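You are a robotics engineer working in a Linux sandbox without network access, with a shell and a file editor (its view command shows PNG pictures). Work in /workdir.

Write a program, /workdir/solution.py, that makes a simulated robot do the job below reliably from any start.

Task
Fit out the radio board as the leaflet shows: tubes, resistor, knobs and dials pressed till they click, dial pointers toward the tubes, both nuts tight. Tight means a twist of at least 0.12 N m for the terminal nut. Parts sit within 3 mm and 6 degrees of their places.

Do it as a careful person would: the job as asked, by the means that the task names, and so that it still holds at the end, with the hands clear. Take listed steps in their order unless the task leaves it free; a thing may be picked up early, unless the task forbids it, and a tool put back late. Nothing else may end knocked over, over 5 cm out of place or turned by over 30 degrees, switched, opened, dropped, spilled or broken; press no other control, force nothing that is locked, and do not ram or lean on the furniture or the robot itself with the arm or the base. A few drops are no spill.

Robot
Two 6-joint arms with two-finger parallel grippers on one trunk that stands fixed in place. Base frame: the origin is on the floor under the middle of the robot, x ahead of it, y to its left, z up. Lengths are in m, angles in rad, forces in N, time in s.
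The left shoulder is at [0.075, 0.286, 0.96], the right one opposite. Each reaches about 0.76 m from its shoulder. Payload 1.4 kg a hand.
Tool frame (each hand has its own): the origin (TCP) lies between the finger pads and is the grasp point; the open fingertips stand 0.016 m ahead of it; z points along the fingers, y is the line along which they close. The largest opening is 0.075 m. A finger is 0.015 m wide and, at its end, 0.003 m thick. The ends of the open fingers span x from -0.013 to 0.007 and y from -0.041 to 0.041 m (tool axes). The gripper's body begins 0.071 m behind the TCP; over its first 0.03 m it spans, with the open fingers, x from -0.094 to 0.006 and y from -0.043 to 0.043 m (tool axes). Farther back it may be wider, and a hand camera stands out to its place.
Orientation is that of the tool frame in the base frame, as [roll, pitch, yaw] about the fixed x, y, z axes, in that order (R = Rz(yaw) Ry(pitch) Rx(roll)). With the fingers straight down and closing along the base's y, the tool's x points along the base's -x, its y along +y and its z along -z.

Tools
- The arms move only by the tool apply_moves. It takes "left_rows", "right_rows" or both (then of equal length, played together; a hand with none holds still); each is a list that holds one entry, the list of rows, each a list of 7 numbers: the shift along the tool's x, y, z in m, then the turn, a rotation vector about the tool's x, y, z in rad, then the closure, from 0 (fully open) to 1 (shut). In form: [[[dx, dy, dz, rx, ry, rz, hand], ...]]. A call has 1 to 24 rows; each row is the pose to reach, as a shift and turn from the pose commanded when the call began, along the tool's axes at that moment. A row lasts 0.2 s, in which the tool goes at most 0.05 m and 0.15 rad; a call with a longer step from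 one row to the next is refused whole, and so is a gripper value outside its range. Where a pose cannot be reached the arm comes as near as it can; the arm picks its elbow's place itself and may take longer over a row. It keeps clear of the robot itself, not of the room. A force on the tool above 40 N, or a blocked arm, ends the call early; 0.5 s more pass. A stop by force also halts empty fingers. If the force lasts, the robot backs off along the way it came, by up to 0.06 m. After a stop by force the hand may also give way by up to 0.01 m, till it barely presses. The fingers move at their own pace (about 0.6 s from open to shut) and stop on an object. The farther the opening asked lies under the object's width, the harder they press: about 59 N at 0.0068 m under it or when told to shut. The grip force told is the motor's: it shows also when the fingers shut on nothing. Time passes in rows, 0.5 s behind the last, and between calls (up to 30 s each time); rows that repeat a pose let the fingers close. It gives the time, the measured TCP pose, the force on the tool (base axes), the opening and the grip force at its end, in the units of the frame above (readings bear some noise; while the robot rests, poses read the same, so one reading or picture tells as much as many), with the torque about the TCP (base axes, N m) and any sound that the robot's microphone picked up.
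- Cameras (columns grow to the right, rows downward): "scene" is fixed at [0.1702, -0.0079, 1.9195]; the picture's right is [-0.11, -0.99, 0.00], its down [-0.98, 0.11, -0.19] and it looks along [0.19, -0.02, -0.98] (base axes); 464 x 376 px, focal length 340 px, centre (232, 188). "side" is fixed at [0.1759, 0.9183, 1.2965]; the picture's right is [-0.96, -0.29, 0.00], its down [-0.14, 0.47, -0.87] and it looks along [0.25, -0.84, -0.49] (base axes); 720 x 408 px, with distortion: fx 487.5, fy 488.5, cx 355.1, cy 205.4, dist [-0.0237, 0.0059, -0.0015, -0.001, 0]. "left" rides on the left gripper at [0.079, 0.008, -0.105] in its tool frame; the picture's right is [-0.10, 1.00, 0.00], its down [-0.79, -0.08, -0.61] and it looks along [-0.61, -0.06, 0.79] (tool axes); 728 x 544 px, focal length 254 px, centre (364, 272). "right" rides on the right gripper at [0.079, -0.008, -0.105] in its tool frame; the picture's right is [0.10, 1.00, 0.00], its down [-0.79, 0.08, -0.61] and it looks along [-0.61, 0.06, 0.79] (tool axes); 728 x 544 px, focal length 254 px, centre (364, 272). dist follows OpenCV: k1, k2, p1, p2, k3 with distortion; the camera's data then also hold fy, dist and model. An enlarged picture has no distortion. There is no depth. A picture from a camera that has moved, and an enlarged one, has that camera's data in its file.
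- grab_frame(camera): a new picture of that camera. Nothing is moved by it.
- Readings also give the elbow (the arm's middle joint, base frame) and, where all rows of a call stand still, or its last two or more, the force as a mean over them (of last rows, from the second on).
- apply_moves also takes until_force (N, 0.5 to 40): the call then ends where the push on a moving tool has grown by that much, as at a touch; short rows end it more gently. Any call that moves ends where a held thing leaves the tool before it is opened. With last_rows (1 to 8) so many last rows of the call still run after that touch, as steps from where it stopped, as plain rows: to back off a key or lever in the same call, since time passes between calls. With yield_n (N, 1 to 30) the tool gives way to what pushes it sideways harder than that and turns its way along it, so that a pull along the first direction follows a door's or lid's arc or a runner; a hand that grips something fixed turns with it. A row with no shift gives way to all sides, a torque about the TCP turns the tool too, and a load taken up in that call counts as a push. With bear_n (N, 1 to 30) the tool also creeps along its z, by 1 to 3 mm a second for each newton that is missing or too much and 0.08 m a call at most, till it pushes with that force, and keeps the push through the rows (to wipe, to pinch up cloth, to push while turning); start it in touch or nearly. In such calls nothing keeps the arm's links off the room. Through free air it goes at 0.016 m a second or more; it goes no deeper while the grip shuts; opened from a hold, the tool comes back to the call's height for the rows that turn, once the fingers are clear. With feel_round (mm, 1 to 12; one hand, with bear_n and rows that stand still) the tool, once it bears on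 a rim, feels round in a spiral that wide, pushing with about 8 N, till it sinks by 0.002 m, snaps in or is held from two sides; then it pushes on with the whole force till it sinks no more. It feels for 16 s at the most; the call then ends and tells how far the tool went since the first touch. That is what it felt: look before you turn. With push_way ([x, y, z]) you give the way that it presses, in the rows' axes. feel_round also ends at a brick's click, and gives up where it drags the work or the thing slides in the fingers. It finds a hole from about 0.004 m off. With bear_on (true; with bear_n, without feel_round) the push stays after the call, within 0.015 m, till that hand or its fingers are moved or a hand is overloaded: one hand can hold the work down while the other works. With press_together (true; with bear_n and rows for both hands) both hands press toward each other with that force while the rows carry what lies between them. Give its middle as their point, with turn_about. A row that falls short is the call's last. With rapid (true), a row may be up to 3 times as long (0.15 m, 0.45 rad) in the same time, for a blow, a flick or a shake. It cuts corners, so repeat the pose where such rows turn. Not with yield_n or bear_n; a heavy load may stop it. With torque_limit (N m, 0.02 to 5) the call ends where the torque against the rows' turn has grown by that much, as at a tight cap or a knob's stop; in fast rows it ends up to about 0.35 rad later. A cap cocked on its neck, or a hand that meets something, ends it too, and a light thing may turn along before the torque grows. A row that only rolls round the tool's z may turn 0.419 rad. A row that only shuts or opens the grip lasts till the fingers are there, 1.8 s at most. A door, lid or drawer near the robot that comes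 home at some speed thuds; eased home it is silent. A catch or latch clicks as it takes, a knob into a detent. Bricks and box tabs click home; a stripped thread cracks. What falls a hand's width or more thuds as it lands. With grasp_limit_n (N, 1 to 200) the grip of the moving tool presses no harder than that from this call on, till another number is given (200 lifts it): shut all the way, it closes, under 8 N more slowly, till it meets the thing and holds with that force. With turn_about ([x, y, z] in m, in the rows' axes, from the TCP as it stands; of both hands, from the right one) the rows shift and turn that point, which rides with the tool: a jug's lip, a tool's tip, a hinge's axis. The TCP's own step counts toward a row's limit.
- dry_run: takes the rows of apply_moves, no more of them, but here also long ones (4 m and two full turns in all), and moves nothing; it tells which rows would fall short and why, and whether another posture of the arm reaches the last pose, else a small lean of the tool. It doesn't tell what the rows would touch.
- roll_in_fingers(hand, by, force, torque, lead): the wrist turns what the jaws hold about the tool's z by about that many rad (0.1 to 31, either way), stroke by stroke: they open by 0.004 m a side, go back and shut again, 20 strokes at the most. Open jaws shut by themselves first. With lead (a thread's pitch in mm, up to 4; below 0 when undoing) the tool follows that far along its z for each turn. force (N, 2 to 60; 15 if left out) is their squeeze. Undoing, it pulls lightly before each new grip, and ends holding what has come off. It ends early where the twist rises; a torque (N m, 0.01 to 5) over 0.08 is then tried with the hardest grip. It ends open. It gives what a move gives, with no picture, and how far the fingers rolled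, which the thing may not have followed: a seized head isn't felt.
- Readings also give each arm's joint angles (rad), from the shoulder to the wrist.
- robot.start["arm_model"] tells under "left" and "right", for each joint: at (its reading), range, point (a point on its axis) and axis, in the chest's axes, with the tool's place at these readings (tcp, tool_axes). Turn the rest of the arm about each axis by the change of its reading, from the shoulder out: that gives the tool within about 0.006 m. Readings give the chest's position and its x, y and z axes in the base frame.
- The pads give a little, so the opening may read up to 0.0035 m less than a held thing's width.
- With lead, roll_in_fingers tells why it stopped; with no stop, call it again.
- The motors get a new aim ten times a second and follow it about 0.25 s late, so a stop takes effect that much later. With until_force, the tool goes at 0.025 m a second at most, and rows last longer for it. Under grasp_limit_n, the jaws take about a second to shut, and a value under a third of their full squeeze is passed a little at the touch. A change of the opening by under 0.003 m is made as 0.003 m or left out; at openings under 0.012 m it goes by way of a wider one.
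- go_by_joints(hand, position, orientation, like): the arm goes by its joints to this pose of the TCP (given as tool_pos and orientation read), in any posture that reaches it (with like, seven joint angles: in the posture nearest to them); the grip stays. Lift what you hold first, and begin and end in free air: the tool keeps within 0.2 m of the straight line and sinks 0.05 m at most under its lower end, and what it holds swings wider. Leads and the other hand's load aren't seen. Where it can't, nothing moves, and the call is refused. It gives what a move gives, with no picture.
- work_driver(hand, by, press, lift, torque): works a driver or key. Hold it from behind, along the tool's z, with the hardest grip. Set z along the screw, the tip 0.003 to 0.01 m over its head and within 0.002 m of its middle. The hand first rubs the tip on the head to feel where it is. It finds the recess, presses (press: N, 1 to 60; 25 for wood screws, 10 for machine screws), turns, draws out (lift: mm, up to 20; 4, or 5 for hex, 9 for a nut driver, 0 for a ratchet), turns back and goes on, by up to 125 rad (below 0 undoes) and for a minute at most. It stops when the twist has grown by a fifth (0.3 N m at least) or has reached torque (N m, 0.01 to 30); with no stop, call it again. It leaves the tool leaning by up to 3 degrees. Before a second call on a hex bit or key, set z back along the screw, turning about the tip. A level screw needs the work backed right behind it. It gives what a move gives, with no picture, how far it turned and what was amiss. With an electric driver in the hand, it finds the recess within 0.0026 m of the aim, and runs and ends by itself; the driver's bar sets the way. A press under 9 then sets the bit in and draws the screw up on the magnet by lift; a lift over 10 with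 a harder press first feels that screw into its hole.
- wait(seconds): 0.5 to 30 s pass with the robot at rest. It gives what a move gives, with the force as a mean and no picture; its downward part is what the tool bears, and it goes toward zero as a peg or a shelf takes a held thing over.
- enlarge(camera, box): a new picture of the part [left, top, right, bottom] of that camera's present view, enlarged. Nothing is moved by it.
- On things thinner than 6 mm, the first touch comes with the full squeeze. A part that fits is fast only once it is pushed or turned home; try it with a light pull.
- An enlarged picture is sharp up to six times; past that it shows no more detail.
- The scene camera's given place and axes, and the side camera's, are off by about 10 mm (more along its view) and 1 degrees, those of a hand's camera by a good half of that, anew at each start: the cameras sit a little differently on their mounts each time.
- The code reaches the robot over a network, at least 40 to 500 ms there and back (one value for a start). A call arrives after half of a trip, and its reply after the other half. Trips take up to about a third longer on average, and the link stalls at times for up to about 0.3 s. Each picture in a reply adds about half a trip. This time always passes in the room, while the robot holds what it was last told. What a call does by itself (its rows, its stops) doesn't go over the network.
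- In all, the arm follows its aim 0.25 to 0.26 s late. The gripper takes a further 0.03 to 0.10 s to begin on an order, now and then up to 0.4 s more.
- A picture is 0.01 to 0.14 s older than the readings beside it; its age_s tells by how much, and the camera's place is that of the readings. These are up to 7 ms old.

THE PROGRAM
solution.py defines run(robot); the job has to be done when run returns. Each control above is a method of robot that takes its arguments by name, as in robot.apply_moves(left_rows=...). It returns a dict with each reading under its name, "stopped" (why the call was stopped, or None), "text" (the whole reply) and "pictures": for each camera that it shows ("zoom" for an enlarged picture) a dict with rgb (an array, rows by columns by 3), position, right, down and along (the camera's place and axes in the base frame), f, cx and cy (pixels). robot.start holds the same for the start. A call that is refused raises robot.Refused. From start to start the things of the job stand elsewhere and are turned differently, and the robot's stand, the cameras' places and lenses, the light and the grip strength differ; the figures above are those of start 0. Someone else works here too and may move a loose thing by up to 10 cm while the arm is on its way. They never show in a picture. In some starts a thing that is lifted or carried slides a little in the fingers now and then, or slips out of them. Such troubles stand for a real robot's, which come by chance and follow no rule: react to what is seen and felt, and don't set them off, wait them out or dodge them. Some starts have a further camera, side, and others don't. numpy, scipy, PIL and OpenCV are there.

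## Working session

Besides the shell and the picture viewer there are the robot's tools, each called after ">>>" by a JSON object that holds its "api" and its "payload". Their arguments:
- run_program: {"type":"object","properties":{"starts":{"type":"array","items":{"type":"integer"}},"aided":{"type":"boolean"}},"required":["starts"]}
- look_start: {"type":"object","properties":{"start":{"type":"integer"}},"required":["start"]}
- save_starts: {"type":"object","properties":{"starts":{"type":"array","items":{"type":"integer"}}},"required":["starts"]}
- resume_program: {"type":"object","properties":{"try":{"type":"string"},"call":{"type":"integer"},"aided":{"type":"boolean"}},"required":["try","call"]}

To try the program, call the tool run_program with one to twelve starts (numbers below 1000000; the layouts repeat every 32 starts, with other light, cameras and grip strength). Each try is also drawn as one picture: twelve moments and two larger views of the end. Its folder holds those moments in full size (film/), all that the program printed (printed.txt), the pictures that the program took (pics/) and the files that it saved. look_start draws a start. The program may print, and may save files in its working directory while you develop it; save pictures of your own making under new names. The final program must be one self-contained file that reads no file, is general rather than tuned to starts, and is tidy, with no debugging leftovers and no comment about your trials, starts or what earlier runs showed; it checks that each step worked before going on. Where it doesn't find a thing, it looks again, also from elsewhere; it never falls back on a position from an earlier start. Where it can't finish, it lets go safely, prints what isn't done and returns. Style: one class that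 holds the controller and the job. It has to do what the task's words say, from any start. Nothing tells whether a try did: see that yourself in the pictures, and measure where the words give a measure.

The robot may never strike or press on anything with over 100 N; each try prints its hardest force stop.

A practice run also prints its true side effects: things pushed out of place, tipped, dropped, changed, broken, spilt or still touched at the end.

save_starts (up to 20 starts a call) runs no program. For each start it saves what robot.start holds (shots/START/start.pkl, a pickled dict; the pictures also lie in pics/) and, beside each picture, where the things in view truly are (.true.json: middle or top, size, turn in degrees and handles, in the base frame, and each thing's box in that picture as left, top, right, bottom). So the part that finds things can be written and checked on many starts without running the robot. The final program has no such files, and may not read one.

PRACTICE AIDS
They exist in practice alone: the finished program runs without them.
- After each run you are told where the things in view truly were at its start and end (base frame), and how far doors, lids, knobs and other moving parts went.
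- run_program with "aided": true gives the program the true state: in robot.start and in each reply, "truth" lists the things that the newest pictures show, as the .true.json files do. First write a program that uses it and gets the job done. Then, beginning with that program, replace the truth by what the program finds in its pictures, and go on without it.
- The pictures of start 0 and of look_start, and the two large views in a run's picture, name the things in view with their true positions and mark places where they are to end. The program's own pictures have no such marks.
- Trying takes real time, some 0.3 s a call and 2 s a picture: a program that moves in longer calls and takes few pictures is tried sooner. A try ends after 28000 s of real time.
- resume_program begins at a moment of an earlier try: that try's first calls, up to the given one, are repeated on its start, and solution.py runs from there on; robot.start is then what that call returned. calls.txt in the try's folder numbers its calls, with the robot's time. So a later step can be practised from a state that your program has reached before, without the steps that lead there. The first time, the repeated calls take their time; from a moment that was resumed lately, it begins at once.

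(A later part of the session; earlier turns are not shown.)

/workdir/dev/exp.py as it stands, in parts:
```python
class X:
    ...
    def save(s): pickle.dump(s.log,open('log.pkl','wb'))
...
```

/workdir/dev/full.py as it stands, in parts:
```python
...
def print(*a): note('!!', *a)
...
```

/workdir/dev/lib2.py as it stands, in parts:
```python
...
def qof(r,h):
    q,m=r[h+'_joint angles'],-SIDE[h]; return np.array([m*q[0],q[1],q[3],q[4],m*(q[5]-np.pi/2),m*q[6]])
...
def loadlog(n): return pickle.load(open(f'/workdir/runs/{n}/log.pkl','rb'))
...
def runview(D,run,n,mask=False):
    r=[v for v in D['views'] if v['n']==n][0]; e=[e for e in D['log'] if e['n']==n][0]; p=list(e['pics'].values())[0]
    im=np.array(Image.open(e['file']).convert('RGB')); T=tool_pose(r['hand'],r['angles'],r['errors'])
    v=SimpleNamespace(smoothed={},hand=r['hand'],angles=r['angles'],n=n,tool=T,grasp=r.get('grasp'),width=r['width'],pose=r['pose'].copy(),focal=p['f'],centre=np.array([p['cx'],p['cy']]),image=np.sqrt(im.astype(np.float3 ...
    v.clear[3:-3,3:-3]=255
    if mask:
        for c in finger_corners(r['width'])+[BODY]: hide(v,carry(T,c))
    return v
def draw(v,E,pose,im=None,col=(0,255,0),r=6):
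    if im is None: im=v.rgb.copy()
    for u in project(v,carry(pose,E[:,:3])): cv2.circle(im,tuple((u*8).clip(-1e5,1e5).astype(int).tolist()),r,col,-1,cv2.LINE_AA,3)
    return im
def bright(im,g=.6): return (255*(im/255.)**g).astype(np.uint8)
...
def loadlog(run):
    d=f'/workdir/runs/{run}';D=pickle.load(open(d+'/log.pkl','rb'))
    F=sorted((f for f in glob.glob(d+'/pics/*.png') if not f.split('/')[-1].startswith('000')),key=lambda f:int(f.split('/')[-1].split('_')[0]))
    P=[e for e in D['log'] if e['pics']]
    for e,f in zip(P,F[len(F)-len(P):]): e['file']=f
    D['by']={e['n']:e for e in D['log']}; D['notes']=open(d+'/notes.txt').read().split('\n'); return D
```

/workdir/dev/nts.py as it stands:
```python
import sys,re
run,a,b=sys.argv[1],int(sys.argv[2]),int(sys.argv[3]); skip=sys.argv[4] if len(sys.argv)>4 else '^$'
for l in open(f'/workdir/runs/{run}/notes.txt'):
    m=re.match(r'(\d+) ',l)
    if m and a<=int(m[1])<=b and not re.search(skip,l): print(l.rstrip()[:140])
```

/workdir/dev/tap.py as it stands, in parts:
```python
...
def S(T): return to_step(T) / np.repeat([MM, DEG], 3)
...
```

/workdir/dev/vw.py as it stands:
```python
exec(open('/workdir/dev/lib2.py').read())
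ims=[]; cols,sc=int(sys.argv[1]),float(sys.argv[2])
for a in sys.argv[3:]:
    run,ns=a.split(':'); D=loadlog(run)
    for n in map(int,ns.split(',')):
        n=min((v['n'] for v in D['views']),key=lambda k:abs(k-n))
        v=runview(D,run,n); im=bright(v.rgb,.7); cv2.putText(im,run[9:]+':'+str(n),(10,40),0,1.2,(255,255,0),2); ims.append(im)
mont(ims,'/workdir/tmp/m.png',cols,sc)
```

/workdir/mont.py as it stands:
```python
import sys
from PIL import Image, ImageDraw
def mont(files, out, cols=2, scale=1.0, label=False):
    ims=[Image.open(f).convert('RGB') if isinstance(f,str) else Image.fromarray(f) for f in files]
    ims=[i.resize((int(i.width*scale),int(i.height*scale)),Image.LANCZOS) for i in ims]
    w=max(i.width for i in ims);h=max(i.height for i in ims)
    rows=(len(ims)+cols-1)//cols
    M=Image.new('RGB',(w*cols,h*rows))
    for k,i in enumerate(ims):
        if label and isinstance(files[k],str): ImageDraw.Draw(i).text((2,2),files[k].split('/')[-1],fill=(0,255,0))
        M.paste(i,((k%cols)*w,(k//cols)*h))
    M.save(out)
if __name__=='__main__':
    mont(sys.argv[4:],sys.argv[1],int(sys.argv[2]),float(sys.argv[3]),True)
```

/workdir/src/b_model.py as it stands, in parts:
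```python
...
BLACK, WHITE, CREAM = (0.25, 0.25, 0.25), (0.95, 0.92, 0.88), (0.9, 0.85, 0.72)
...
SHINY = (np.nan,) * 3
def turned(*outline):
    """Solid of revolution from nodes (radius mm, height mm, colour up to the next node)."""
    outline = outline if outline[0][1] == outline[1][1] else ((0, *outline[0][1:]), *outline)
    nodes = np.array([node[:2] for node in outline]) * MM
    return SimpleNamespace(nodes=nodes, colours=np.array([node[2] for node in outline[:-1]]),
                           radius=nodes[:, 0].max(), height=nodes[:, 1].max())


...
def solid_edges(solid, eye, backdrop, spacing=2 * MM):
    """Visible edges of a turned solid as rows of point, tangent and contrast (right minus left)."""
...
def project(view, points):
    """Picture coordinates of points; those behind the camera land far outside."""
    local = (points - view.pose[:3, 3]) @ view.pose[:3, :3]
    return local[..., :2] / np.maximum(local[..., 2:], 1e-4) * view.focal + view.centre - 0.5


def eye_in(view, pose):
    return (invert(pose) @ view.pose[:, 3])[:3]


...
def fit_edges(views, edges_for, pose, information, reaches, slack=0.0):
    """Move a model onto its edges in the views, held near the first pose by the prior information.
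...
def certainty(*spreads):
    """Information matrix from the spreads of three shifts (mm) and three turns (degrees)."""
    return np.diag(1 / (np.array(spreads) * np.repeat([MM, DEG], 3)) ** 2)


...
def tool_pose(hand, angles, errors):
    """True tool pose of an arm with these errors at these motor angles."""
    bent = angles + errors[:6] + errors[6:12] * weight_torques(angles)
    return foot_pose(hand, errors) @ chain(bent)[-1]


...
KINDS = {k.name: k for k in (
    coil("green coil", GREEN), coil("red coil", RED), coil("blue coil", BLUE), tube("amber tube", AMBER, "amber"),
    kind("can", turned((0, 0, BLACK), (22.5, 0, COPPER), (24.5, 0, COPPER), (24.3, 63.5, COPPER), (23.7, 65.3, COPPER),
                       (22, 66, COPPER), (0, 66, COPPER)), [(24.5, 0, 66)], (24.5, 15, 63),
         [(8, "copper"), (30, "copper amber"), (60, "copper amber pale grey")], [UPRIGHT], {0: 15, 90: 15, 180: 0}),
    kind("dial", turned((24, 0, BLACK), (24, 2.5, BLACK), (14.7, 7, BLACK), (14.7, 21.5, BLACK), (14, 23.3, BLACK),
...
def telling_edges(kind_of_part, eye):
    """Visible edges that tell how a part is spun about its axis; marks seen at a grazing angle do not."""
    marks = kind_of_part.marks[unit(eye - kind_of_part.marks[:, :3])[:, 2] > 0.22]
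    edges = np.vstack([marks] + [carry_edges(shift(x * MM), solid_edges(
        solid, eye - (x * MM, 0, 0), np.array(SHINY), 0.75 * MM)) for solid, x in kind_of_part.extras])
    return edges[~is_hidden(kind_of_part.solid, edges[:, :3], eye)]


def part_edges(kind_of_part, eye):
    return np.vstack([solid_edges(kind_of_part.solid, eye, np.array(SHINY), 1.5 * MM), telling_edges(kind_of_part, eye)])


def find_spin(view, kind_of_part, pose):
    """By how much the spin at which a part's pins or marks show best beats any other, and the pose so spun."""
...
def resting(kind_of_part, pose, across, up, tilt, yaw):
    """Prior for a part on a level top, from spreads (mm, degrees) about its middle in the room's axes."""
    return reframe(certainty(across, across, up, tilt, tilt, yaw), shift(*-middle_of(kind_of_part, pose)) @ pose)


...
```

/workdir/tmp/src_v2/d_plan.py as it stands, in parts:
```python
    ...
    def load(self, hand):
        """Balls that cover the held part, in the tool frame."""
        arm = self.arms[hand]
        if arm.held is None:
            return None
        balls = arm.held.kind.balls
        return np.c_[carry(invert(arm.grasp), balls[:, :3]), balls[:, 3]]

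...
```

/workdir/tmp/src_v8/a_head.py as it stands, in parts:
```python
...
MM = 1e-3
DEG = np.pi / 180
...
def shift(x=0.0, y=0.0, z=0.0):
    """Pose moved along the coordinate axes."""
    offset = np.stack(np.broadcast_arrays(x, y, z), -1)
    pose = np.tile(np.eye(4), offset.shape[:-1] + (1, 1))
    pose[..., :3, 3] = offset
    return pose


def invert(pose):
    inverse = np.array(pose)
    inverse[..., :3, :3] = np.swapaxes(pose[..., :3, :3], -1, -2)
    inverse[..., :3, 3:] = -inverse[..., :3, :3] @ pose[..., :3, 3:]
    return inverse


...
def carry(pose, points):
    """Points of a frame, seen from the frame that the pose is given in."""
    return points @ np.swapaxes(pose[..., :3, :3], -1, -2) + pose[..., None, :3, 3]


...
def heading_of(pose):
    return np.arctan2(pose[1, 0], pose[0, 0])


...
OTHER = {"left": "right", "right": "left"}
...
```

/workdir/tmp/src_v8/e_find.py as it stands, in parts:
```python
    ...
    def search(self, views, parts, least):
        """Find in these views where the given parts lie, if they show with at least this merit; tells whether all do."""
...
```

View /workdir/tmp/m.png

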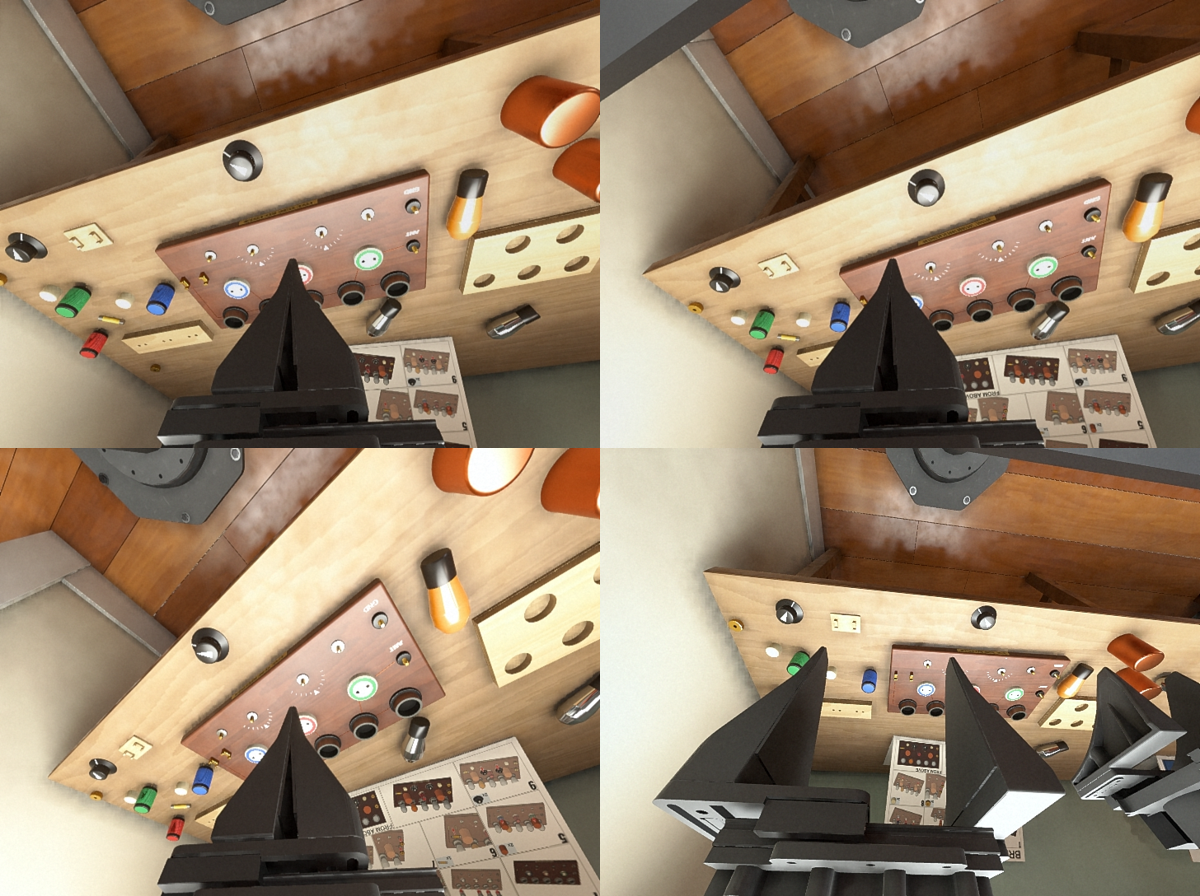

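```bash
cd /workdir && cat > tmp/v5.py <<'E'
exec(open('/workdir/dev/lib2.py').read())
import re,copy
def mk(colour,r1,r2,z0,z1,z2,z3,r3):
    return turned((r1,z0,BLACK),(r1,z1,colour),(r2,z1+.6,colour),(r2,z2-.5,colour),(r1,z2,BLACK),(r1,z3-1.4,BLACK),(r1-1.4,z3,BLACK),(r3,z3,colour),(0,z3,colour))
items=[]
for d in sorted(glob.glob('/workdir/runs/03[34]_*')):
    run=d.split('/')[-1]; D=loadlog(run); name=''; N=D['notes']
    for i,l in enumerate(N):
        m=re.search(r'== \d+ \((.*?)\) t ',l)
        if m: name=m[1]
        if ' pins ' in l:
            n=int(l.split()[0]); v=runview(D,run,n,True); hand=OTHER[v.hand]
            own=[w for w in D['views'] if w['n']>n and w['hand']==hand]
            if not own: continue
            own=own[0]; r=D['by'][n]['reply']
            pose=tool_pose(hand,qof(r,hand),own['errors'])@invert(own['grasp'])
            pr=[]
            for l2 in N[i+1:]:
                if ' pins ' in l2 or ' == ' in l2: break
                m=re.search(r'probe \[(\S+) (\S+) (\S+)\]',l2)
                if m: pr.append(float(m[3]))
            del v.rec; v.image=None
            items.append((run,n,name,v,pose,pr,l))
pickle.dump(items,open('/workdir/tmp/pins.pkl','wb')); print(len(items))
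E
OMP_NUM_THREADS=1 python tmp/v5.py; cat > tmp/v6.py <<'E'
exec(open('/workdir/dev/lib2.py').read())
import copy
def mk(colour,r1,r2,z0,z1,z2,z3,r3):
    return turned((r1,z0,BLACK),(r1,z1,colour),(r2,z1+.6,colour),(r2,z2-.5,colour),(r1,z2,BLACK),(r1,z3-1.4,BLACK),(r1-1.4,z3,BLACK),(r3,z3,colour),(0,z3,colour))
items=pickle.load(open('/workdir/tmp/pins.pkl','rb')); ims=[]
for run,n,name,v,pose,pr,l in items:
    if not pr or not (run<'034' and len(pr)>2 or run>'034' and len(pr)>4): continue
    v.image=np.sqrt(v.rgb.astype(np.float32)/255+.01); out=[]
    for P in [(14.6,15,9,15.2,48.9,56,11.6),(14.8,15.3,8.5,14.7,49.1,56.2,11.8)]:
        K=copy.copy(KINDS[name]); K.solid=mk(tuple(K.solid.colours[-1]),*P); pin=turned((1,0,SHINY),(2,1.8,SHINY),(2,P[2],SHINY)); K.extras=[(pin,-8),(pin,8)]
        fit=fit_edges([v],lambda eye: solid_edges(K.solid,eye,np.array(SHINY),1.5*MM),pose,resting(K,pose,6,6,2,2),(14,9,5,3,1.5,1),.3*MM)
        lead,spun=find_spin(v,K,fit.pose); out.append('%.1f (%.0f) z%.1f'%(heading_of(invert(pose)@spun)/DEG,lead,S(invert(pose)@fit.pose)[2]))
    print(run[-6:],n,out,pr)
    if run>'034' and len(ims)<6:
        im=bright(v.rgb); im=draw(v,part_edges(K,eye_in(v,spun)),spun,im,(0,255,255),5); c=project(v,carry(spun,np.array([[0,0,.008]])))[0].astype(int)
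        im=np.pad(im,((200,200),(200,200),(0,0)))[c[1]+200-120:c[1]+200+120,c[0]+200-120:c[0]+200+120]; ims.append(cv2.resize(im,(480,480),interpolation=cv2.INTER_CUBIC))
    v.image=None; v.smoothed={}
Image.fromarray(np.vstack([np.hstack(ims[:3]),np.hstack(ims[3:6])])).save('/workdir/tmp/m.png')
E
OMP_NUM_THREADS=1 python tmp/v6.py
```

```text
Traceback (most recent call last):
  File "/workdir/tmp/v5.py", line 16, in <module>
    pose=tool_pose(hand,qof(r,hand),own['errors'])@invert(own['grasp'])
                        ~~~^^^^^^^^
  File "<string>", line 4, in qof
KeyError: 'right_joint angles'
Traceback (most recent call last):
  File "/workdir/tmp/v6.py", line 5, in <module>
    items=pickle.load(open('/workdir/tmp/pins.pkl','rb')); ims=[]
                      ~~~~^^^^^^^^^^^^^^^^^^^^^^^^^^^^^^
FileNotFoundError: [Errno 2] No such file or directory: '/workdir/tmp/pins.pkl'
```

View /workdir/tmp/m.png

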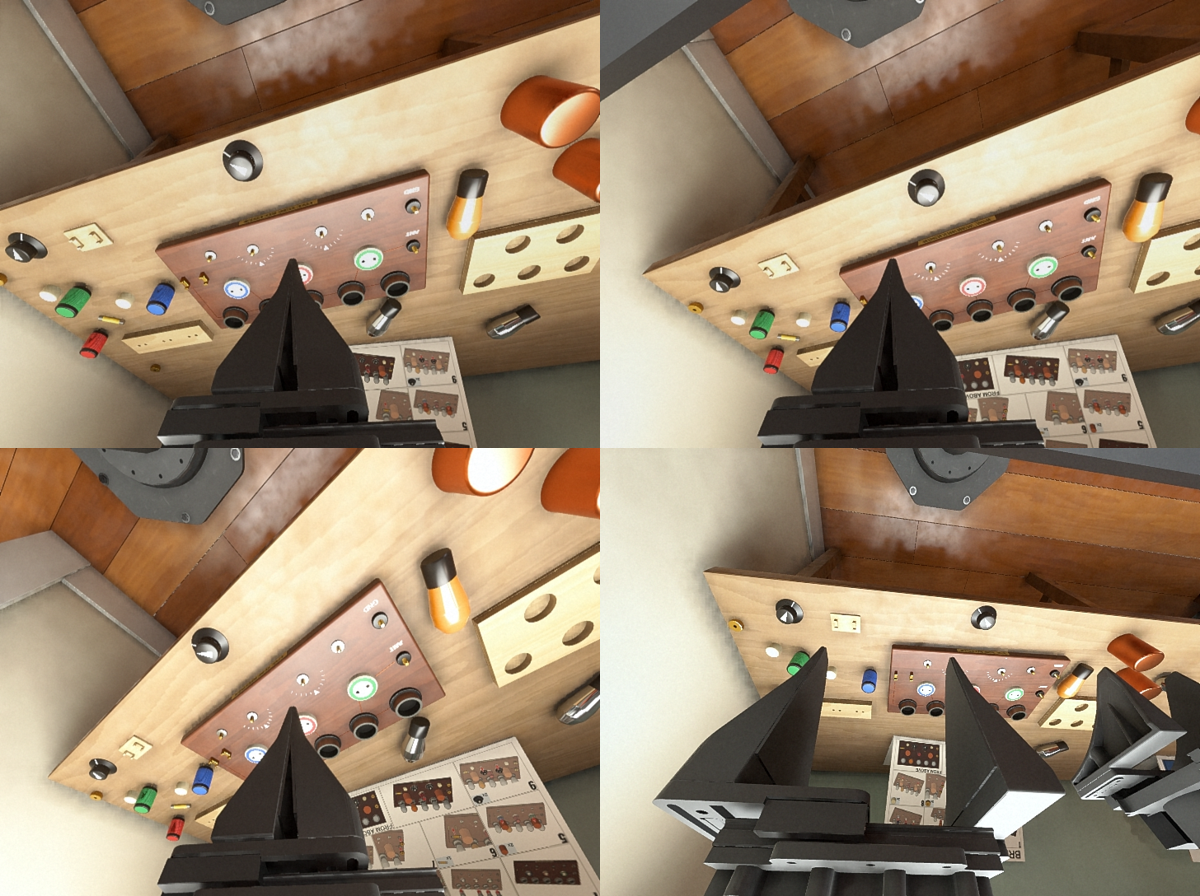

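```bash
cd /workdir && sed -i "s/r=D\['by'\]\[n\]\['reply'\]/r=D['by'][n-1]['reply']/" tmp/v5.py && OMP_NUM_THREADS=1 python tmp/v5.py && OMP_NUM_THREADS=1 python tmp/v6.py
```

```text
128
tart99 509 ['0.0 (17) z-3.4', '0.0 (11) z1.0'] [8.8, 8.8, 0.6]
art128 310 ['5.9 (23) z-1.9', '-0.2 (18) z1.4'] [7.8, 7.8, 7.7, 9.1, 7.5, 9.0, 8.9, 7.9]
art131 570 ['9.5 (17) z-1.2', '1.0 (23) z2.2'] [8.7, 8.8, 8.7, 8.7, 8.6, 8.6, 9.9]
art137 340 ['6.0 (26) z0.8', '0.3 (28) z4.4'] [7.6, 7.6, 8.7, 8.9, 8.8, 8.8, 8.8, 9.0]
art137 481 ['-6.9 (26) z-0.8', '-0.7 (21) z2.9'] [7.6, 8.9, 9.0, 9.1, 8.0, 9.2, 7.9, 7.9]
art138 392 ['-4.6 (23) z-18.9', '-0.7 (19) z-15.5'] [21.2, 14.6, 15.4, 15.3, 2.7]
art140 436 ['-8.8 (21) z0.4', '-0.2 (21) z4.4'] [7.5, 7.6, 8.6, 8.6, 8.6, 7.2, 7.3, 7.5, 9.8]
art142 583 ['4.9 (22) z0.1', '-0.2 (18) z4.0'] [9.0, 8.9, 7.6, 7.7, 9.0, 7.7, 7.7, 7.8]
art146 347 ['3.9 (17) z-3.7', '0.9 (12) z-0.9'] [7.6, 7.5, 8.9, 8.9, 7.6, 8.8, 8.9]
art147 456 ['-5.8 (21) z-1.8', '0.6 (21) z2.4'] [7.8, 8.9, 8.9, 7.7, 8.9, 8.7, 9.0]
```

View /workdir/tmp/m.png

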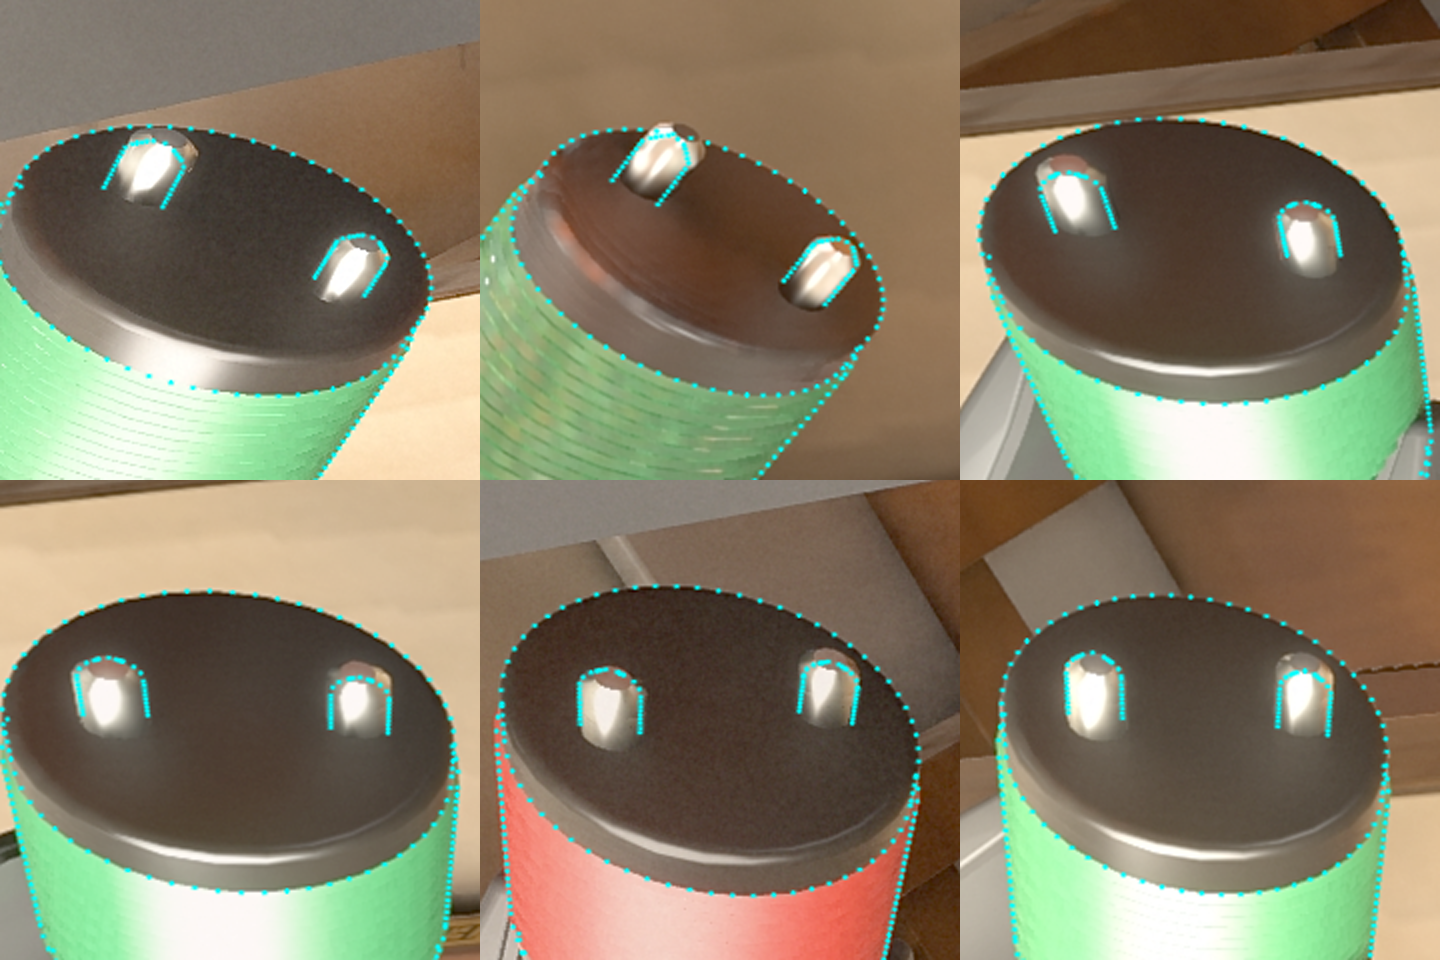

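```bash
cd /workdir && ls runs/033_start97 | grep -v ck_; cat > tmp/v7.py <<'E'
exec(open('/workdir/dev/lib2.py').read())
import copy
def mk(colour,r1,r2,z0,z1,z2,z3,r3):
    return turned((r1,z0,BLACK),(r1,z1,colour),(r2,z1+.6,colour),(r2,z2-.5,colour),(r1,z2,BLACK),(r1,z3-1.4,BLACK),(r1-1.4,z3,BLACK),(r3,z3,colour),(0,z3,colour))
items=pickle.load(open('/workdir/tmp/pins.pkl','rb')); R=[]
for run,n,name,v,pose,pr,l in items[int(sys.argv[1])::2]:
    v.image=np.sqrt(v.rgb.astype(np.float32)/255+.01); out=[]
    for P,tips in [((14.6,15,9,15.2,48.9,56,11.6),[0]),((14.8,15.3,8.5,14.7,49.1,56.2,11.8),[0,-.5,-1,-1.5])]:
        K=copy.copy(KINDS[name]); K.solid=mk(tuple(K.solid.colours[-1]),*P)
        fit=fit_edges([v],lambda eye: solid_edges(K.solid,eye,np.array(SHINY),1.5*MM),pose,resting(K,pose,6,6,2,2),(14,9,5,3,1.5,1),.3*MM)
        for t in tips:
            pin=turned((1,t,SHINY),(2,t+1.8,SHINY),(2,P[2],SHINY)); K.extras=[(pin,-8),(pin,8)]
            lead,spun=find_spin(v,K,fit.pose)
            f2=fit_edges([v],lambda eye: telling_edges(K,eye),spun,certainty(.7,.7,.7,.1,.1,8),(1.5,1,.6))
            out.append((heading_of(invert(pose)@spun)/DEG,lead,heading_of(invert(pose)@f2.pose)/DEG,f2.share,*S(invert(spun)@f2.pose)[:3]))
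    R.append((run,n,pr,np.array(out)))
    v.image=None; v.smoothed={}
pickle.dump(R,open(f'/workdir/tmp/pinsR{sys.argv[1]}.pkl','wb'))
E
(OMP_NUM_THREADS=1 python tmp/v7.py 0 & OMP_NUM_THREADS=1 python tmp/v7.py 1; wait); python - <<'E'
import pickle,numpy as np
np.set_printoptions(precision=2,suppress=True,linewidth=200)
R=pickle.load(open('/workdir/tmp/pinsR0.pkl','rb'))+pickle.load(open('/workdir/tmp/pinsR1.pkl','rb'))
A=np.array([r[3] for r in R]); good=A[:,0,1]>6; print(len(A),good.sum())
w=lambda a:(a+90)%180-90
ref=np.median(w(A[:,:,2]),1)
print('lead',A[good,:,1].mean(0)); print('share',A[good,:,3].mean(0)); print('dz',A[good,:,6].mean(0))
for c in (0,2): print('rms to ref',c,np.sqrt((w(A[good,:,c]-ref[good,None])**2).mean(0)),'max',abs(w(A[good,:,c]-ref[good,None])).max(0))
for r,f in zip(R,ref):
    if r[2] and (len(r[2])>3 or abs(f)>3): print(r[0][-6:],r[1],'ref %.1f'%f,w(r[3][:,2]),r[2])
E
```

```text
calls.txt
film
film.png
log.pkl
notes.txt
pics
printed.txt
solution.py
128 118
lead [21.87 16.65 19.53 23.73 27.6 ]
share [0.77 0.72 0.74 0.75 0.74]
dz [-0.22 -0.26 -0.26 -0.16  0.  ]
rms to ref 0 [1.78 3.35 2.32 1.69 1.69] max [8.36 6.97 8.28 8.19 7.88]
rms to ref 2 [1.55 3.37 1.82 1.03 1.54] max [7.77 9.8  8.1  8.4  7.7 ]
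art100 572 ref 7.3 [-0.08  7.58  7.34  7.33 -0.11] [2.0]
art101 327 ref -3.0 [-3.   -4.72 -3.78 -0.63 -0.27] [2.9]
art128 310 ref 6.6 [7.41 2.69 6.28 6.64 6.76] [7.8, 7.8, 7.7, 9.1, 7.5, 9.0, 8.9, 7.9]
art131 570 ref 7.9 [8.48 4.46 4.55 8.17 7.92] [8.7, 8.8, 8.7, 8.7, 8.6, 8.6, 9.9]
art134 451 ref -4.9 [-4.98  0.28 -2.44 -4.92 -5.01] [5.0]
art137 481 ref 1.5 [-6.28  1.71  1.53  1.47 -6.23] [7.6, 8.9, 9.0, 9.1, 8.0, 9.2, 7.9, 7.9]
art140 436 ref -3.5 [-7.39  1.26  1.05 -3.5  -7.68] [7.5, 7.6, 8.6, 8.6, 8.6, 7.2, 7.3, 7.5, 9.8]
art140 576 ref 3.9 [3.99 3.87 3.61 3.88 4.03] [4.0]
art140 649 ref 4.7 [ 4.73 -2.35  4.5   4.83  4.74] [1.6]
art144 661 ref 6.3 [6.88 6.19 6.23 6.31 6.36] [2.2]
art146 347 ref 6.1 [1.59 6.14 6.8  2.63 8.17] [7.6, 7.5, 8.9, 8.9, 7.6, 8.8, 8.9]
art101 362 ref 7.5 [ 7.62  7.5   7.47 -0.93  0.22] [3.0]
art107 704 ref -12.4 [-12.45 -57.26  14.39 -10.8  -14.6 ] [0.5]
art128 491 ref 5.9 [ 6.13 -0.97  5.75  5.97  5.93] [7.4, 0.4]
art137 340 ref 7.0 [6.86 0.37 6.99 7.   7.06] [7.6, 7.6, 8.7, 8.9, 8.8, 8.8, 8.8, 9.0]
art138 392 ref -4.2 [-4.44 -1.47 -4.25 -4.21 -4.17] [21.2, 14.6, 15.4, 15.3, 2.7]
art142 583 ref 2.6 [6.03 1.35 2.34 2.61 5.86] [9.0, 8.9, 7.6, 7.7, 9.0, 7.7, 7.7, 7.8]
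art144 365 ref 3.5 [3.7  3.34 3.46 3.51 3.51] [8.6, 5.1]
art147 319 ref -3.2 [-3.57  0.52 -0.99 -3.15 -3.43] [1.0]
art147 456 ref -5.8 [-5.76  2.58  2.34 -6.18 -6.  ] [7.8, 8.9, 8.9, 7.7, 8.9, 8.7, 9.0]
```

```bash
cd /workdir && cat > tmp/v8.py <<'E'
exec(open('/workdir/dev/lib2.py').read())
import copy,time
items=pickle.load(open('/workdir/tmp/pins.pkl','rb')); R=[]
for run,n,name,v,pose,pr,l in items[int(sys.argv[1])::2]:
    v.image=np.sqrt(v.rgb.astype(np.float32)/255+.01); out=[]; K=copy.copy(KINDS[name])
    fit=fit_edges([v],lambda eye: solid_edges(K.solid,eye,np.array(SHINY),1.5*MM),pose,resting(K,pose,6,6,2,2),(14,9,5,3,1.5,1),.3*MM)
    for r,t in ((1,1.8),(1.35,1.1)):
        pin=turned((r,0,SHINY),(2,t,SHINY),(2,8.5,SHINY)); K.extras=[(pin,-8),(pin,8)]
        for dz in (0,-.5,-1,-1.5,-2,-2.5):
            lead,spun=find_spin(v,K,fit.pose@shift(z=dz*MM))
            out.append((heading_of(invert(pose)@spun)/DEG,lead))
    R.append((run,n,pr,np.array(out)))
    v.image=None; v.smoothed={}
pickle.dump(R,open(f'/workdir/tmp/pinsS{sys.argv[1]}.pkl','wb'))
E
time (OMP_NUM_THREADS=1 python tmp/v8.py 0 & OMP_NUM_THREADS=1 python tmp/v8.py 1; wait); python - <<'E'
import pickle,numpy as np
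np.set_printoptions(precision=1,suppress=True,linewidth=200)
R=pickle.load(open('/workdir/tmp/pinsS0.pkl','rb'))+pickle.load(open('/workdir/tmp/pinsS1.pkl','rb'))
A=np.array([r[3] for r in R]); good=A[:,:,1].max(1)>8; print(len(A),good.sum())
w=lambda a:(a+90)%180-90
print('lead',A[good,:,1].mean(0)); print('best',np.bincount(A[good,:,1].argmax(1),minlength=12))
ref=A[np.arange(len(A)),A[:,:,1].argmax(1),0]
print('rms',np.sqrt((w(A[good,:,0]-ref[good,None])**2).mean(0)))
for s in ([0,2,4],[1,3,5],[6,8,10],[7,9,11],[7,8,9]):
    e=A[:,s][np.arange(len(A)),A[:,s,1].argmax(1),0]; print(s,'rms %.2f max %.1f'%(np.sqrt((w(e-ref)[good]**2).mean()),abs(w(e-ref)[good]).max()))
for r,f,g in zip(R,ref,good):
    if r[2] and (len(r[2])>3 or abs(f)>3): print(r[0][-6:],r[1],'ref %.1f'%f,r[2])
    if not g: print('weak',r[0][-6:],r[1],r[3][:,1].max(),r[2])
E
```

```text
128 118
lead [16.6 18.5 22.6 25.1 21.4 15.7 19.5 23.6 25.1 20.5 15.8 13.4]
best [ 2  1  4 48  2  0  5 15 40  1  0  0]
rms [3.4 2.  0.9 0.9 0.9 2.1 1.6 0.8 0.8 0.9 2.4 3.7]
[0, 2, 4] rms 0.89 max 6.9
[1, 3, 5] rms 0.72 max 5.6
[6, 8, 10] rms 0.58 max 3.6
[7, 9, 11] rms 1.00 max 6.5
[7, 8, 9] rms 0.64 max 4.7
weak art100 450 1.0016006369118127 []
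weak art100 454 0.737100428888511 []
art100 507 ref 3.6 [4.3]
weak art107 670 1.5131376613473244 []
weak art107 674 1.0698855821591975 []
weak art107 702 2.52195447910675 []
art113 404 ref 3.0 [2.5]
art128 310 ref 4.7 [7.8, 7.8, 7.7, 9.1, 7.5, 9.0, 8.9, 7.9]
art131 570 ref 2.3 [8.7, 8.8, 8.7, 8.7, 8.6, 8.6, 9.9]
art134 451 ref -4.5 [5.0]
art137 481 ref -6.3 [7.6, 8.9, 9.0, 9.1, 8.0, 9.2, 7.9, 7.9]
weak art138 390 6.682937078686091 []
art140 436 ref -7.5 [7.5, 7.6, 8.6, 8.6, 8.6, 7.2, 7.3, 7.5, 9.8]
art140 576 ref 3.4 [4.0]
art140 649 ref 4.5 [1.6]
art144 661 ref 5.5 [2.2]
art146 347 ref 6.2 [7.6, 7.5, 8.9, 8.9, 7.6, 8.8, 8.9]
weak art100 452 2.739144699140551 []
weak art107 672 2.7931145868377882 []
weak art107 700 3.874284838707485 []
art107 704 ref -10.8 [0.5]
weak art107 704 1.309611400074737 [0.5]
art111 349 ref -3.8 [9.2, 3.6]
art128 491 ref 4.9 [7.4, 0.4]
art137 340 ref 6.1 [7.6, 7.6, 8.7, 8.9, 8.8, 8.8, 8.8, 9.0]
art138 392 ref -4.1 [21.2, 14.6, 15.4, 15.3, 2.7]
art142 583 ref 2.6 [9.0, 8.9, 7.6, 7.7, 9.0, 7.7, 7.7, 7.8]
art147 456 ref -5.7 [7.8, 8.9, 8.9, 7.7, 8.9, 8.7, 9.0]
real	1m10.519s
user	2m17.657s
sys	0m0.921s
```

```bash
cd /workdir && python dev/nts.py 034_start138 380 490 'board|^\d+ destination inf' | cut -c1-120 | awk '!/align/ || NR%3==0' | head -70; echo; python dev/nts.py 034_start146 405 430 'destination inf' | head -32
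```

```text
381   see 0.91 15.00 [-1.1 1.1 -0.6] [0.0 0.2 0.0]
383   see 0.88 0.00 [1.2 -1.1 -1.1] [0.0 0.1 0.0]
385   see 0.88 0.00 [-0.8 -1.5 0.2] [0.9 -0.5 -0.7]
386 gripped 28.60
388   held [-0.0 -1.7 2.2 -0.2 -0.2 0.0] (0.50 0.49) 0
390 pins [2.3 1.7 -9.8 -0.5 1.0 -0.0] 0.47 0.90 -74.71
392 pins [0.6 2.7 -15.5 -1.4 -0.2 0.0] 0.91 17.31 34.74
392 destination 0.11
392 insert lean 38 to 26 cam 38 tilt 0
397   held [-0.5 0.0 1.1 0.0 -0.1 -0.0] (0.49 0.59) 0
399   held [0.7 -1.5 0.2 -0.4 0.2 0.0] (0.51 0.59) 0
401   held [0.9 -1.3 0.1 -0.1 -0.4 -0.0] (0.53 0.59) 0
401  align [-3.0 5.0 7.8] [-1.4 -0.4 0.4]
403   held [0.8 -1.4 0.2 -0.1 -0.1 0.0] (0.52 0.59) 0
405   held [0.9 -1.4 0.2 -0.0 -0.3 0.0] (0.53 0.60) 0
407   held [0.8 -1.5 0.2 -0.1 -0.1 -0.0] (0.53 0.60) 0
407  align [-2.6 4.8 7.9] [-1.2 -0.9 0.0]
410   held [-0.5 0.0 0.6 0.2 -0.2 0.0] (0.51 0.65) 0
410  probe [-15.5 24.4 21.2] (0.60 0.70 11.40) 4
413   held [0.8 -1.6 0.7 -0.1 -0.1 -0.0] (0.51 0.63) 0
415   held [0.1 -0.1 -1.3 0.3 -0.4 0.0] (0.52 0.59) 0
415  align [0.8 -1.1 -1.6] [0.1 0.1 -0.1]
417   held [0.2 -0.4 -1.0 0.1 -0.3 -0.0] (0.50 0.61) 0
419   held [0.2 -0.3 -1.0 0.2 -0.3 0.0] (0.50 0.58) 0
421   held [0.1 -0.0 -0.9 0.4 -0.5 0.0] (0.50 0.61) 0
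421  align [1.7 -2.5 -1.0] [0.3 0.7 0.0]
423   held [0.0 -0.1 -1.1 0.1 -0.4 -0.0] (0.50 0.59) 0
426   held [-1.2 0.9 1.3 0.1 -0.2 0.0] (0.54 0.53) 0
426  probe [-0.2 0.9 14.6] (-1.90 -1.60 10.80) 4
429   held [0.6 -0.6 -0.7 0.4 -0.6 0.1] (0.50 0.56) 0
429  align [-0.3 0.8 -1.7] [-0.3 0.0 0.0]
432   held [-0.3 0.2 2.1 0.1 -0.2 0.1] (0.54 0.58) 0
432  probe [1.0 -0.4 15.4] (-1.00 0.20 10.70) 4
435   held [0.3 -0.5 -0.9 0.2 -0.2 0.0] (0.51 0.56) 0
438   held [-0.1 0.1 2.3 0.2 -0.1 0.0] (0.52 0.58) 0
438  probe [0.6 0.5 15.3] (-1.10 -1.20 11.20) 4
441   held [0.7 -1.0 -2.3 0.2 -0.4 0.0] (0.53 0.58) 0
443   held [0.3 -0.2 -0.7 0.2 -0.5 0.0] (0.52 0.52) 0
445   held [0.2 -0.1 -0.5 0.3 -0.4 -0.0] (0.51 0.58) 0
445  align [1.7 -0.6 -1.3] [0.4 0.3 -0.4]
447   held [-0.2 0.5 -0.8 0.2 -0.4 -0.0] (0.50 0.59) 0
449   held [0.0 0.3 -1.0 0.2 -0.4 0.0] (0.49 0.61) 0
451   held [-4.6 7.6 -11.6 8.2 4.8 0.0] (0.50 0.90) 0
451  align [-2.1 4.9 -12.1] [-7.4 -4.9 0.1]
454   held [-0.1 0.2 -0.0 0.1 0.1 0.0] (0.91 0.91) 0
454  probe [0.1 0.8 2.7] (4.80 1.50 3.10) 4
459 seated [-0.4 0.6 0.6 0.5 0.4 -0.2] 0.83
459 cpu 68.39
461 watch ()
461 == 7 (blue coil) t 667.50
463 examine right (0.88) 1.25 [0.1 0.1 2.5] 1.00
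465 examine right (0.92) 1.71 [-0.7 0.6 0.5] 1.00
467 examine right (0.92) 1.71 [0.8 0.0 -0.2] 1.00
467 plan l:(0 99.00) r:(1453 0.00) direct (0.05 right)
467 grasp right lean 36 to 4 cam 36 tilt -0
470   see 0.95 45.00 [-2.1 -5.7 -0.9] [0.0 0.0 0.0]
472   see 0.94 45.00 [1.2 -1.2 0.5] [0.0 -2.1 0.0]
474   see 0.91 15.00 [0.9 1.2 -0.9] [0.0 -1.9 0.0]
476   see 0.86 0.00 [-0.4 0.5 -0.5] [0.0 -1.5 0.0]
477 gripped 28.80
479   held [-0.2 -1.3 0.2 -0.2 0.3 -0.0] (0.85 0.85) 0
482 pins [-3.6 0.5 -1.0 0.8 -0.4 0.0] 0.78 3.22 -0.42
482 !! blue coil: it is held the wrong way round
482 !! blue coil: there is no room to put it down
482 !! blue coil: there is no room to put it down
482 !! blue coil: there is no room to put it down
482 !! blue coil: there is no room to put it down
482 !! blue coil: there is no room to put it down
482 !! Drawing back: there is no room to put it down
482 !! Drawing back: there is no room to put it down

406   held [-0.3 0.3 0.1 0.3 0.1 0.1] (0.86 0.87) 0
406   board [-1.2 -1.3 0.6 0.1 -0.0 0.1] 0.62 192.91
406  align [4.9 0.2 -0.3] [0.1 -0.1 -0.2]
408   held [-0.4 0.2 0.1 0.2 0.1 0.1] (0.87 0.87) 0
408   board [-0.7 -0.9 0.6 0.1 -0.0 0.0] 0.65 208.91
408  align [-0.6 -1.2 -0.9] [0.1 0.3 -0.0]
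410   held [-0.3 0.2 0.1 0.2 -0.0 0.0] (0.89 0.89) 0
410   board [-1.2 -1.1 0.6 0.1 -0.0 0.1] 0.64 205.97
410  align [-0.6 0.1 0.7] [0.0 -0.2 -0.1]
413   held [-0.4 0.2 0.1 0.1 -0.1 -0.0] (0.87 0.87) 0
413   board [-0.8 -2.0 -0.8 -0.1 -0.1 0.0] 0.61 200.10
413  probe [-2.2 -0.2 8.9] (-5.70 -3.60 3.70) 4
416   held [-0.1 0.2 0.3 0.1 -0.0 0.0] (0.87 0.87) 0
416   board [-1.2 -1.3 0.7 0.2 -0.0 0.1] 0.63 202.82
416  align [-3.8 -0.4 1.4] [0.1 -0.3 -0.3]
418   held [0.4 0.1 0.6 0.1 -0.1 0.1] (0.88 0.88) 0
418   board [-1.4 -1.1 0.6 0.1 -0.0 0.1] 0.60 174.90
418  align [1.3 0.4 -0.4] [-0.2 0.4 0.1]
420   held [1.8 0.0 1.8 0.1 -0.2 0.1] (0.85 0.85) 0
420   board [-1.5 -1.0 0.7 0.1 -0.1 0.2] 0.58 173.72
420  align [2.2 1.5 -0.6] [-0.1 0.4 0.4]
422   held [1.8 0.2 4.1 0.3 0.4 0.1] (0.74 0.77) 0
422   board [-1.5 -1.4 -0.1 0.1 -0.1 0.1] 0.55 223.18
422  align [-0.5 7.7 5.0] [-1.7 -0.2 1.3]
424   held [1.9 0.4 16.3 0.5 -0.0 0.2] (0.45 0.58) 0
424   board [-1.1 -1.7 -0.8 -0.2 -0.3 0.2] 0.53 235.37
424  align [-6.4 21.7 18.5] [-4.9 0.2 3.5]
424 !! red coil: it has shifted in the fingers
425 !! red coil: there is no room to put it down
425 !! red coil: there is no room to put it down
425 !! red coil: there is no room to put it down
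425 !! red coil: there is no room to put it down
```

```bash
cd /workdir && python dev/nts.py 034_start139 1040 1157 'board|destination inf|no room|see ' | cut -c1-110 | awk '!/align|held/ || NR%5==0' | head -50; echo; python dev/nts.py 034_start147 515 538 'destination inf|no room' | cut -c1-200 | head -32;  python dev/vw.py 3 0.6 034_start138:388,482 034_start146:420,422,424 034_start139:1155
```

```text
1041 destination 0.13
1041 insert lean 11 to 2 cam 11 tilt 0
1044  align [-0.4 2.9 -3.0] [0.3 -0.5 0.0]
1051   held [-0.1 -0.1 0.2 -0.0 -0.3 -0.0] (0.94 0.94) 0
1055  align [0.2 -0.1 0.7] [-0.2 0.2 0.0]
1058  probe [0.9 -0.3 -2.7] (-1.80 -0.50 2.80) 4
1063 seated [0.8 -0.4 -4.2 0.1 0.1 -0.0] 0.94
1063 cpu 207.14
1065 watch ()
1065 == 10 (resistor) t 1713.30
1067 examine right (0.72 0.73) 1.00 [-0.1 -1.1 -0.1] 1.00
1067 plan l:(0 99.00) r:(569 1.41) direct (7.54 right)
1067 detour (6.40 right) 2.49
1067 grasp right lean 5 to -82 cam 4 tilt 3
1082 gripped 8.80
1084 destination 5.30
1084 insert lean 18 to 7 cam 2 tilt -18
1089   held [-0.0 0.2 1.6 0.3 0.2 -0.0] (0.76 0.79) 0
1093  align [-0.8 -0.3 -0.5] [-0.6 -0.4 -0.0]
1095  probe [0.1 -1.7 4.9] (-7.00 -12.40 1.30) 4
1100   held [0.4 0.0 2.1 0.1 0.2 -0.0] (0.78 0.83) 0
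1104  align [-1.4 0.4 -2.6] [-0.3 -0.3 -0.0]
1108  probe [-0.2 1.2 7.3] (7.30 11.90 0.40) 4
1111   held [0.0 0.3 1.7 0.6 0.3 -0.0] (0.74 0.76) 0
1115  probe [1.9 -1.1 7.8] (-3.20 -5.90 -0.20) 4
1122   held [0.3 0.2 2.0 0.3 0.2 -0.0] (0.80 0.83) 0
1124  probe [-1.6 0.9 7.1] (-5.60 -10.50 1.70) 4
1127  align [-3.1 2.2 -3.9] [0.0 -0.2 0.0]
1133   held [0.1 0.1 1.6 0.3 0.1 -0.0] (0.73 0.76) 0
1133  probe [-0.3 0.6 7.1] (3.60 7.70 2.70) 4
1138  align [0.9 -0.1 2.2] [0.4 0.2 -0.0]
1142  probe [0.7 -1.4 4.5] (0.40 -0.50 -0.60) 4
1145   held [0.3 0.1 2.0 0.2 0.2 0.0] (0.77 0.81) 0
1149  align [0.6 -0.3 1.5] [0.4 0.2 0.0]
1151  probe [0.0 1.4 7.8] (-4.40 -8.30 2.50) 4
1156   held [-2.8 -0.2 -0.0 -1.5 -0.0 1.0] (0.72 0.73) 0
1156 !! resistor: the way leads out of reach
1157 !! Not done: resistor, nut, nut, knob, knob, dial, dial

516   held [0.0 -0.4 0.6 0.2 -0.0 -0.1] (0.75 0.75) 0
516   board [-0.2 -0.9 -2.0 -0.1 -0.2 0.3] 0.57 189.49
516  probe [-1.7 2.3 8.7] (-2.40 -2.40 2.40) 4
519   held [0.0 -0.2 0.7 0.2 -0.2 -0.0] (0.77 0.77) 0
519   board [-0.4 0.5 -0.3 0.2 -0.1 0.2] 0.62 183.19
519  align [-1.6 -0.3 -1.8] [-0.2 0.3 0.2]
521   held [-0.3 -0.6 0.6 -0.0 0.5 0.0] (0.80 0.80) 0
521   board [-0.1 0.4 -0.4 0.2 -0.2 0.2] 0.63 194.82
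521  align [-0.2 0.3 0.7] [0.3 -0.7 -0.3]
524   held [-0.3 -0.1 0.7 0.1 0.1 -0.1] (0.76 0.77) 0
524   board [0.1 -0.6 -1.9 -0.1 -0.3 0.3] 0.57 178.55
524  probe [-0.1 2.5 9.0] (-0.80 -1.20 1.40) 4
527   held [-0.3 0.0 0.8 -0.0 -0.1 -0.1] (0.77 0.78) 0
527   board [-0.5 0.1 -0.1 0.2 -0.2 0.2] 0.59 145.91
527  align [-1.0 2.7 2.2] [0.3 -0.0 0.1]
529   held [-0.9 1.3 1.1 0.1 0.1 -0.0] (0.77 0.78) 0
529   board [-0.6 0.1 -0.1 0.1 -0.2 0.3] 0.57 130.53
529  align [0.5 -1.1 -1.0] [-0.4 -0.2 -0.2]
531   held [-1.4 2.9 2.7 0.3 0.0 -0.0] (0.69 0.77) 0
531   board [-0.4 0.1 -0.3 0.2 -0.1 0.3] 0.56 206.61
531  align [-2.3 2.1 1.7] [-0.5 -0.2 -0.3]
533   held [-4.2 9.4 5.8 2.6 0.9 -0.1] (0.44 0.66) 0
533   board [-0.7 -0.2 -0.6 0.2 -0.1 0.2] 0.58 203.08
533  align [-6.8 13.5 6.4] [-2.3 -0.9 -1.1]
534 !! blue coil: stopped in row 4 (right hand): the force on the tool passed its limit at 41 N (the readings are from after the stop); the 
538 !! Not done: blue coil, can, can, resistor, nut, nut, knob, knob, dial, dial
```

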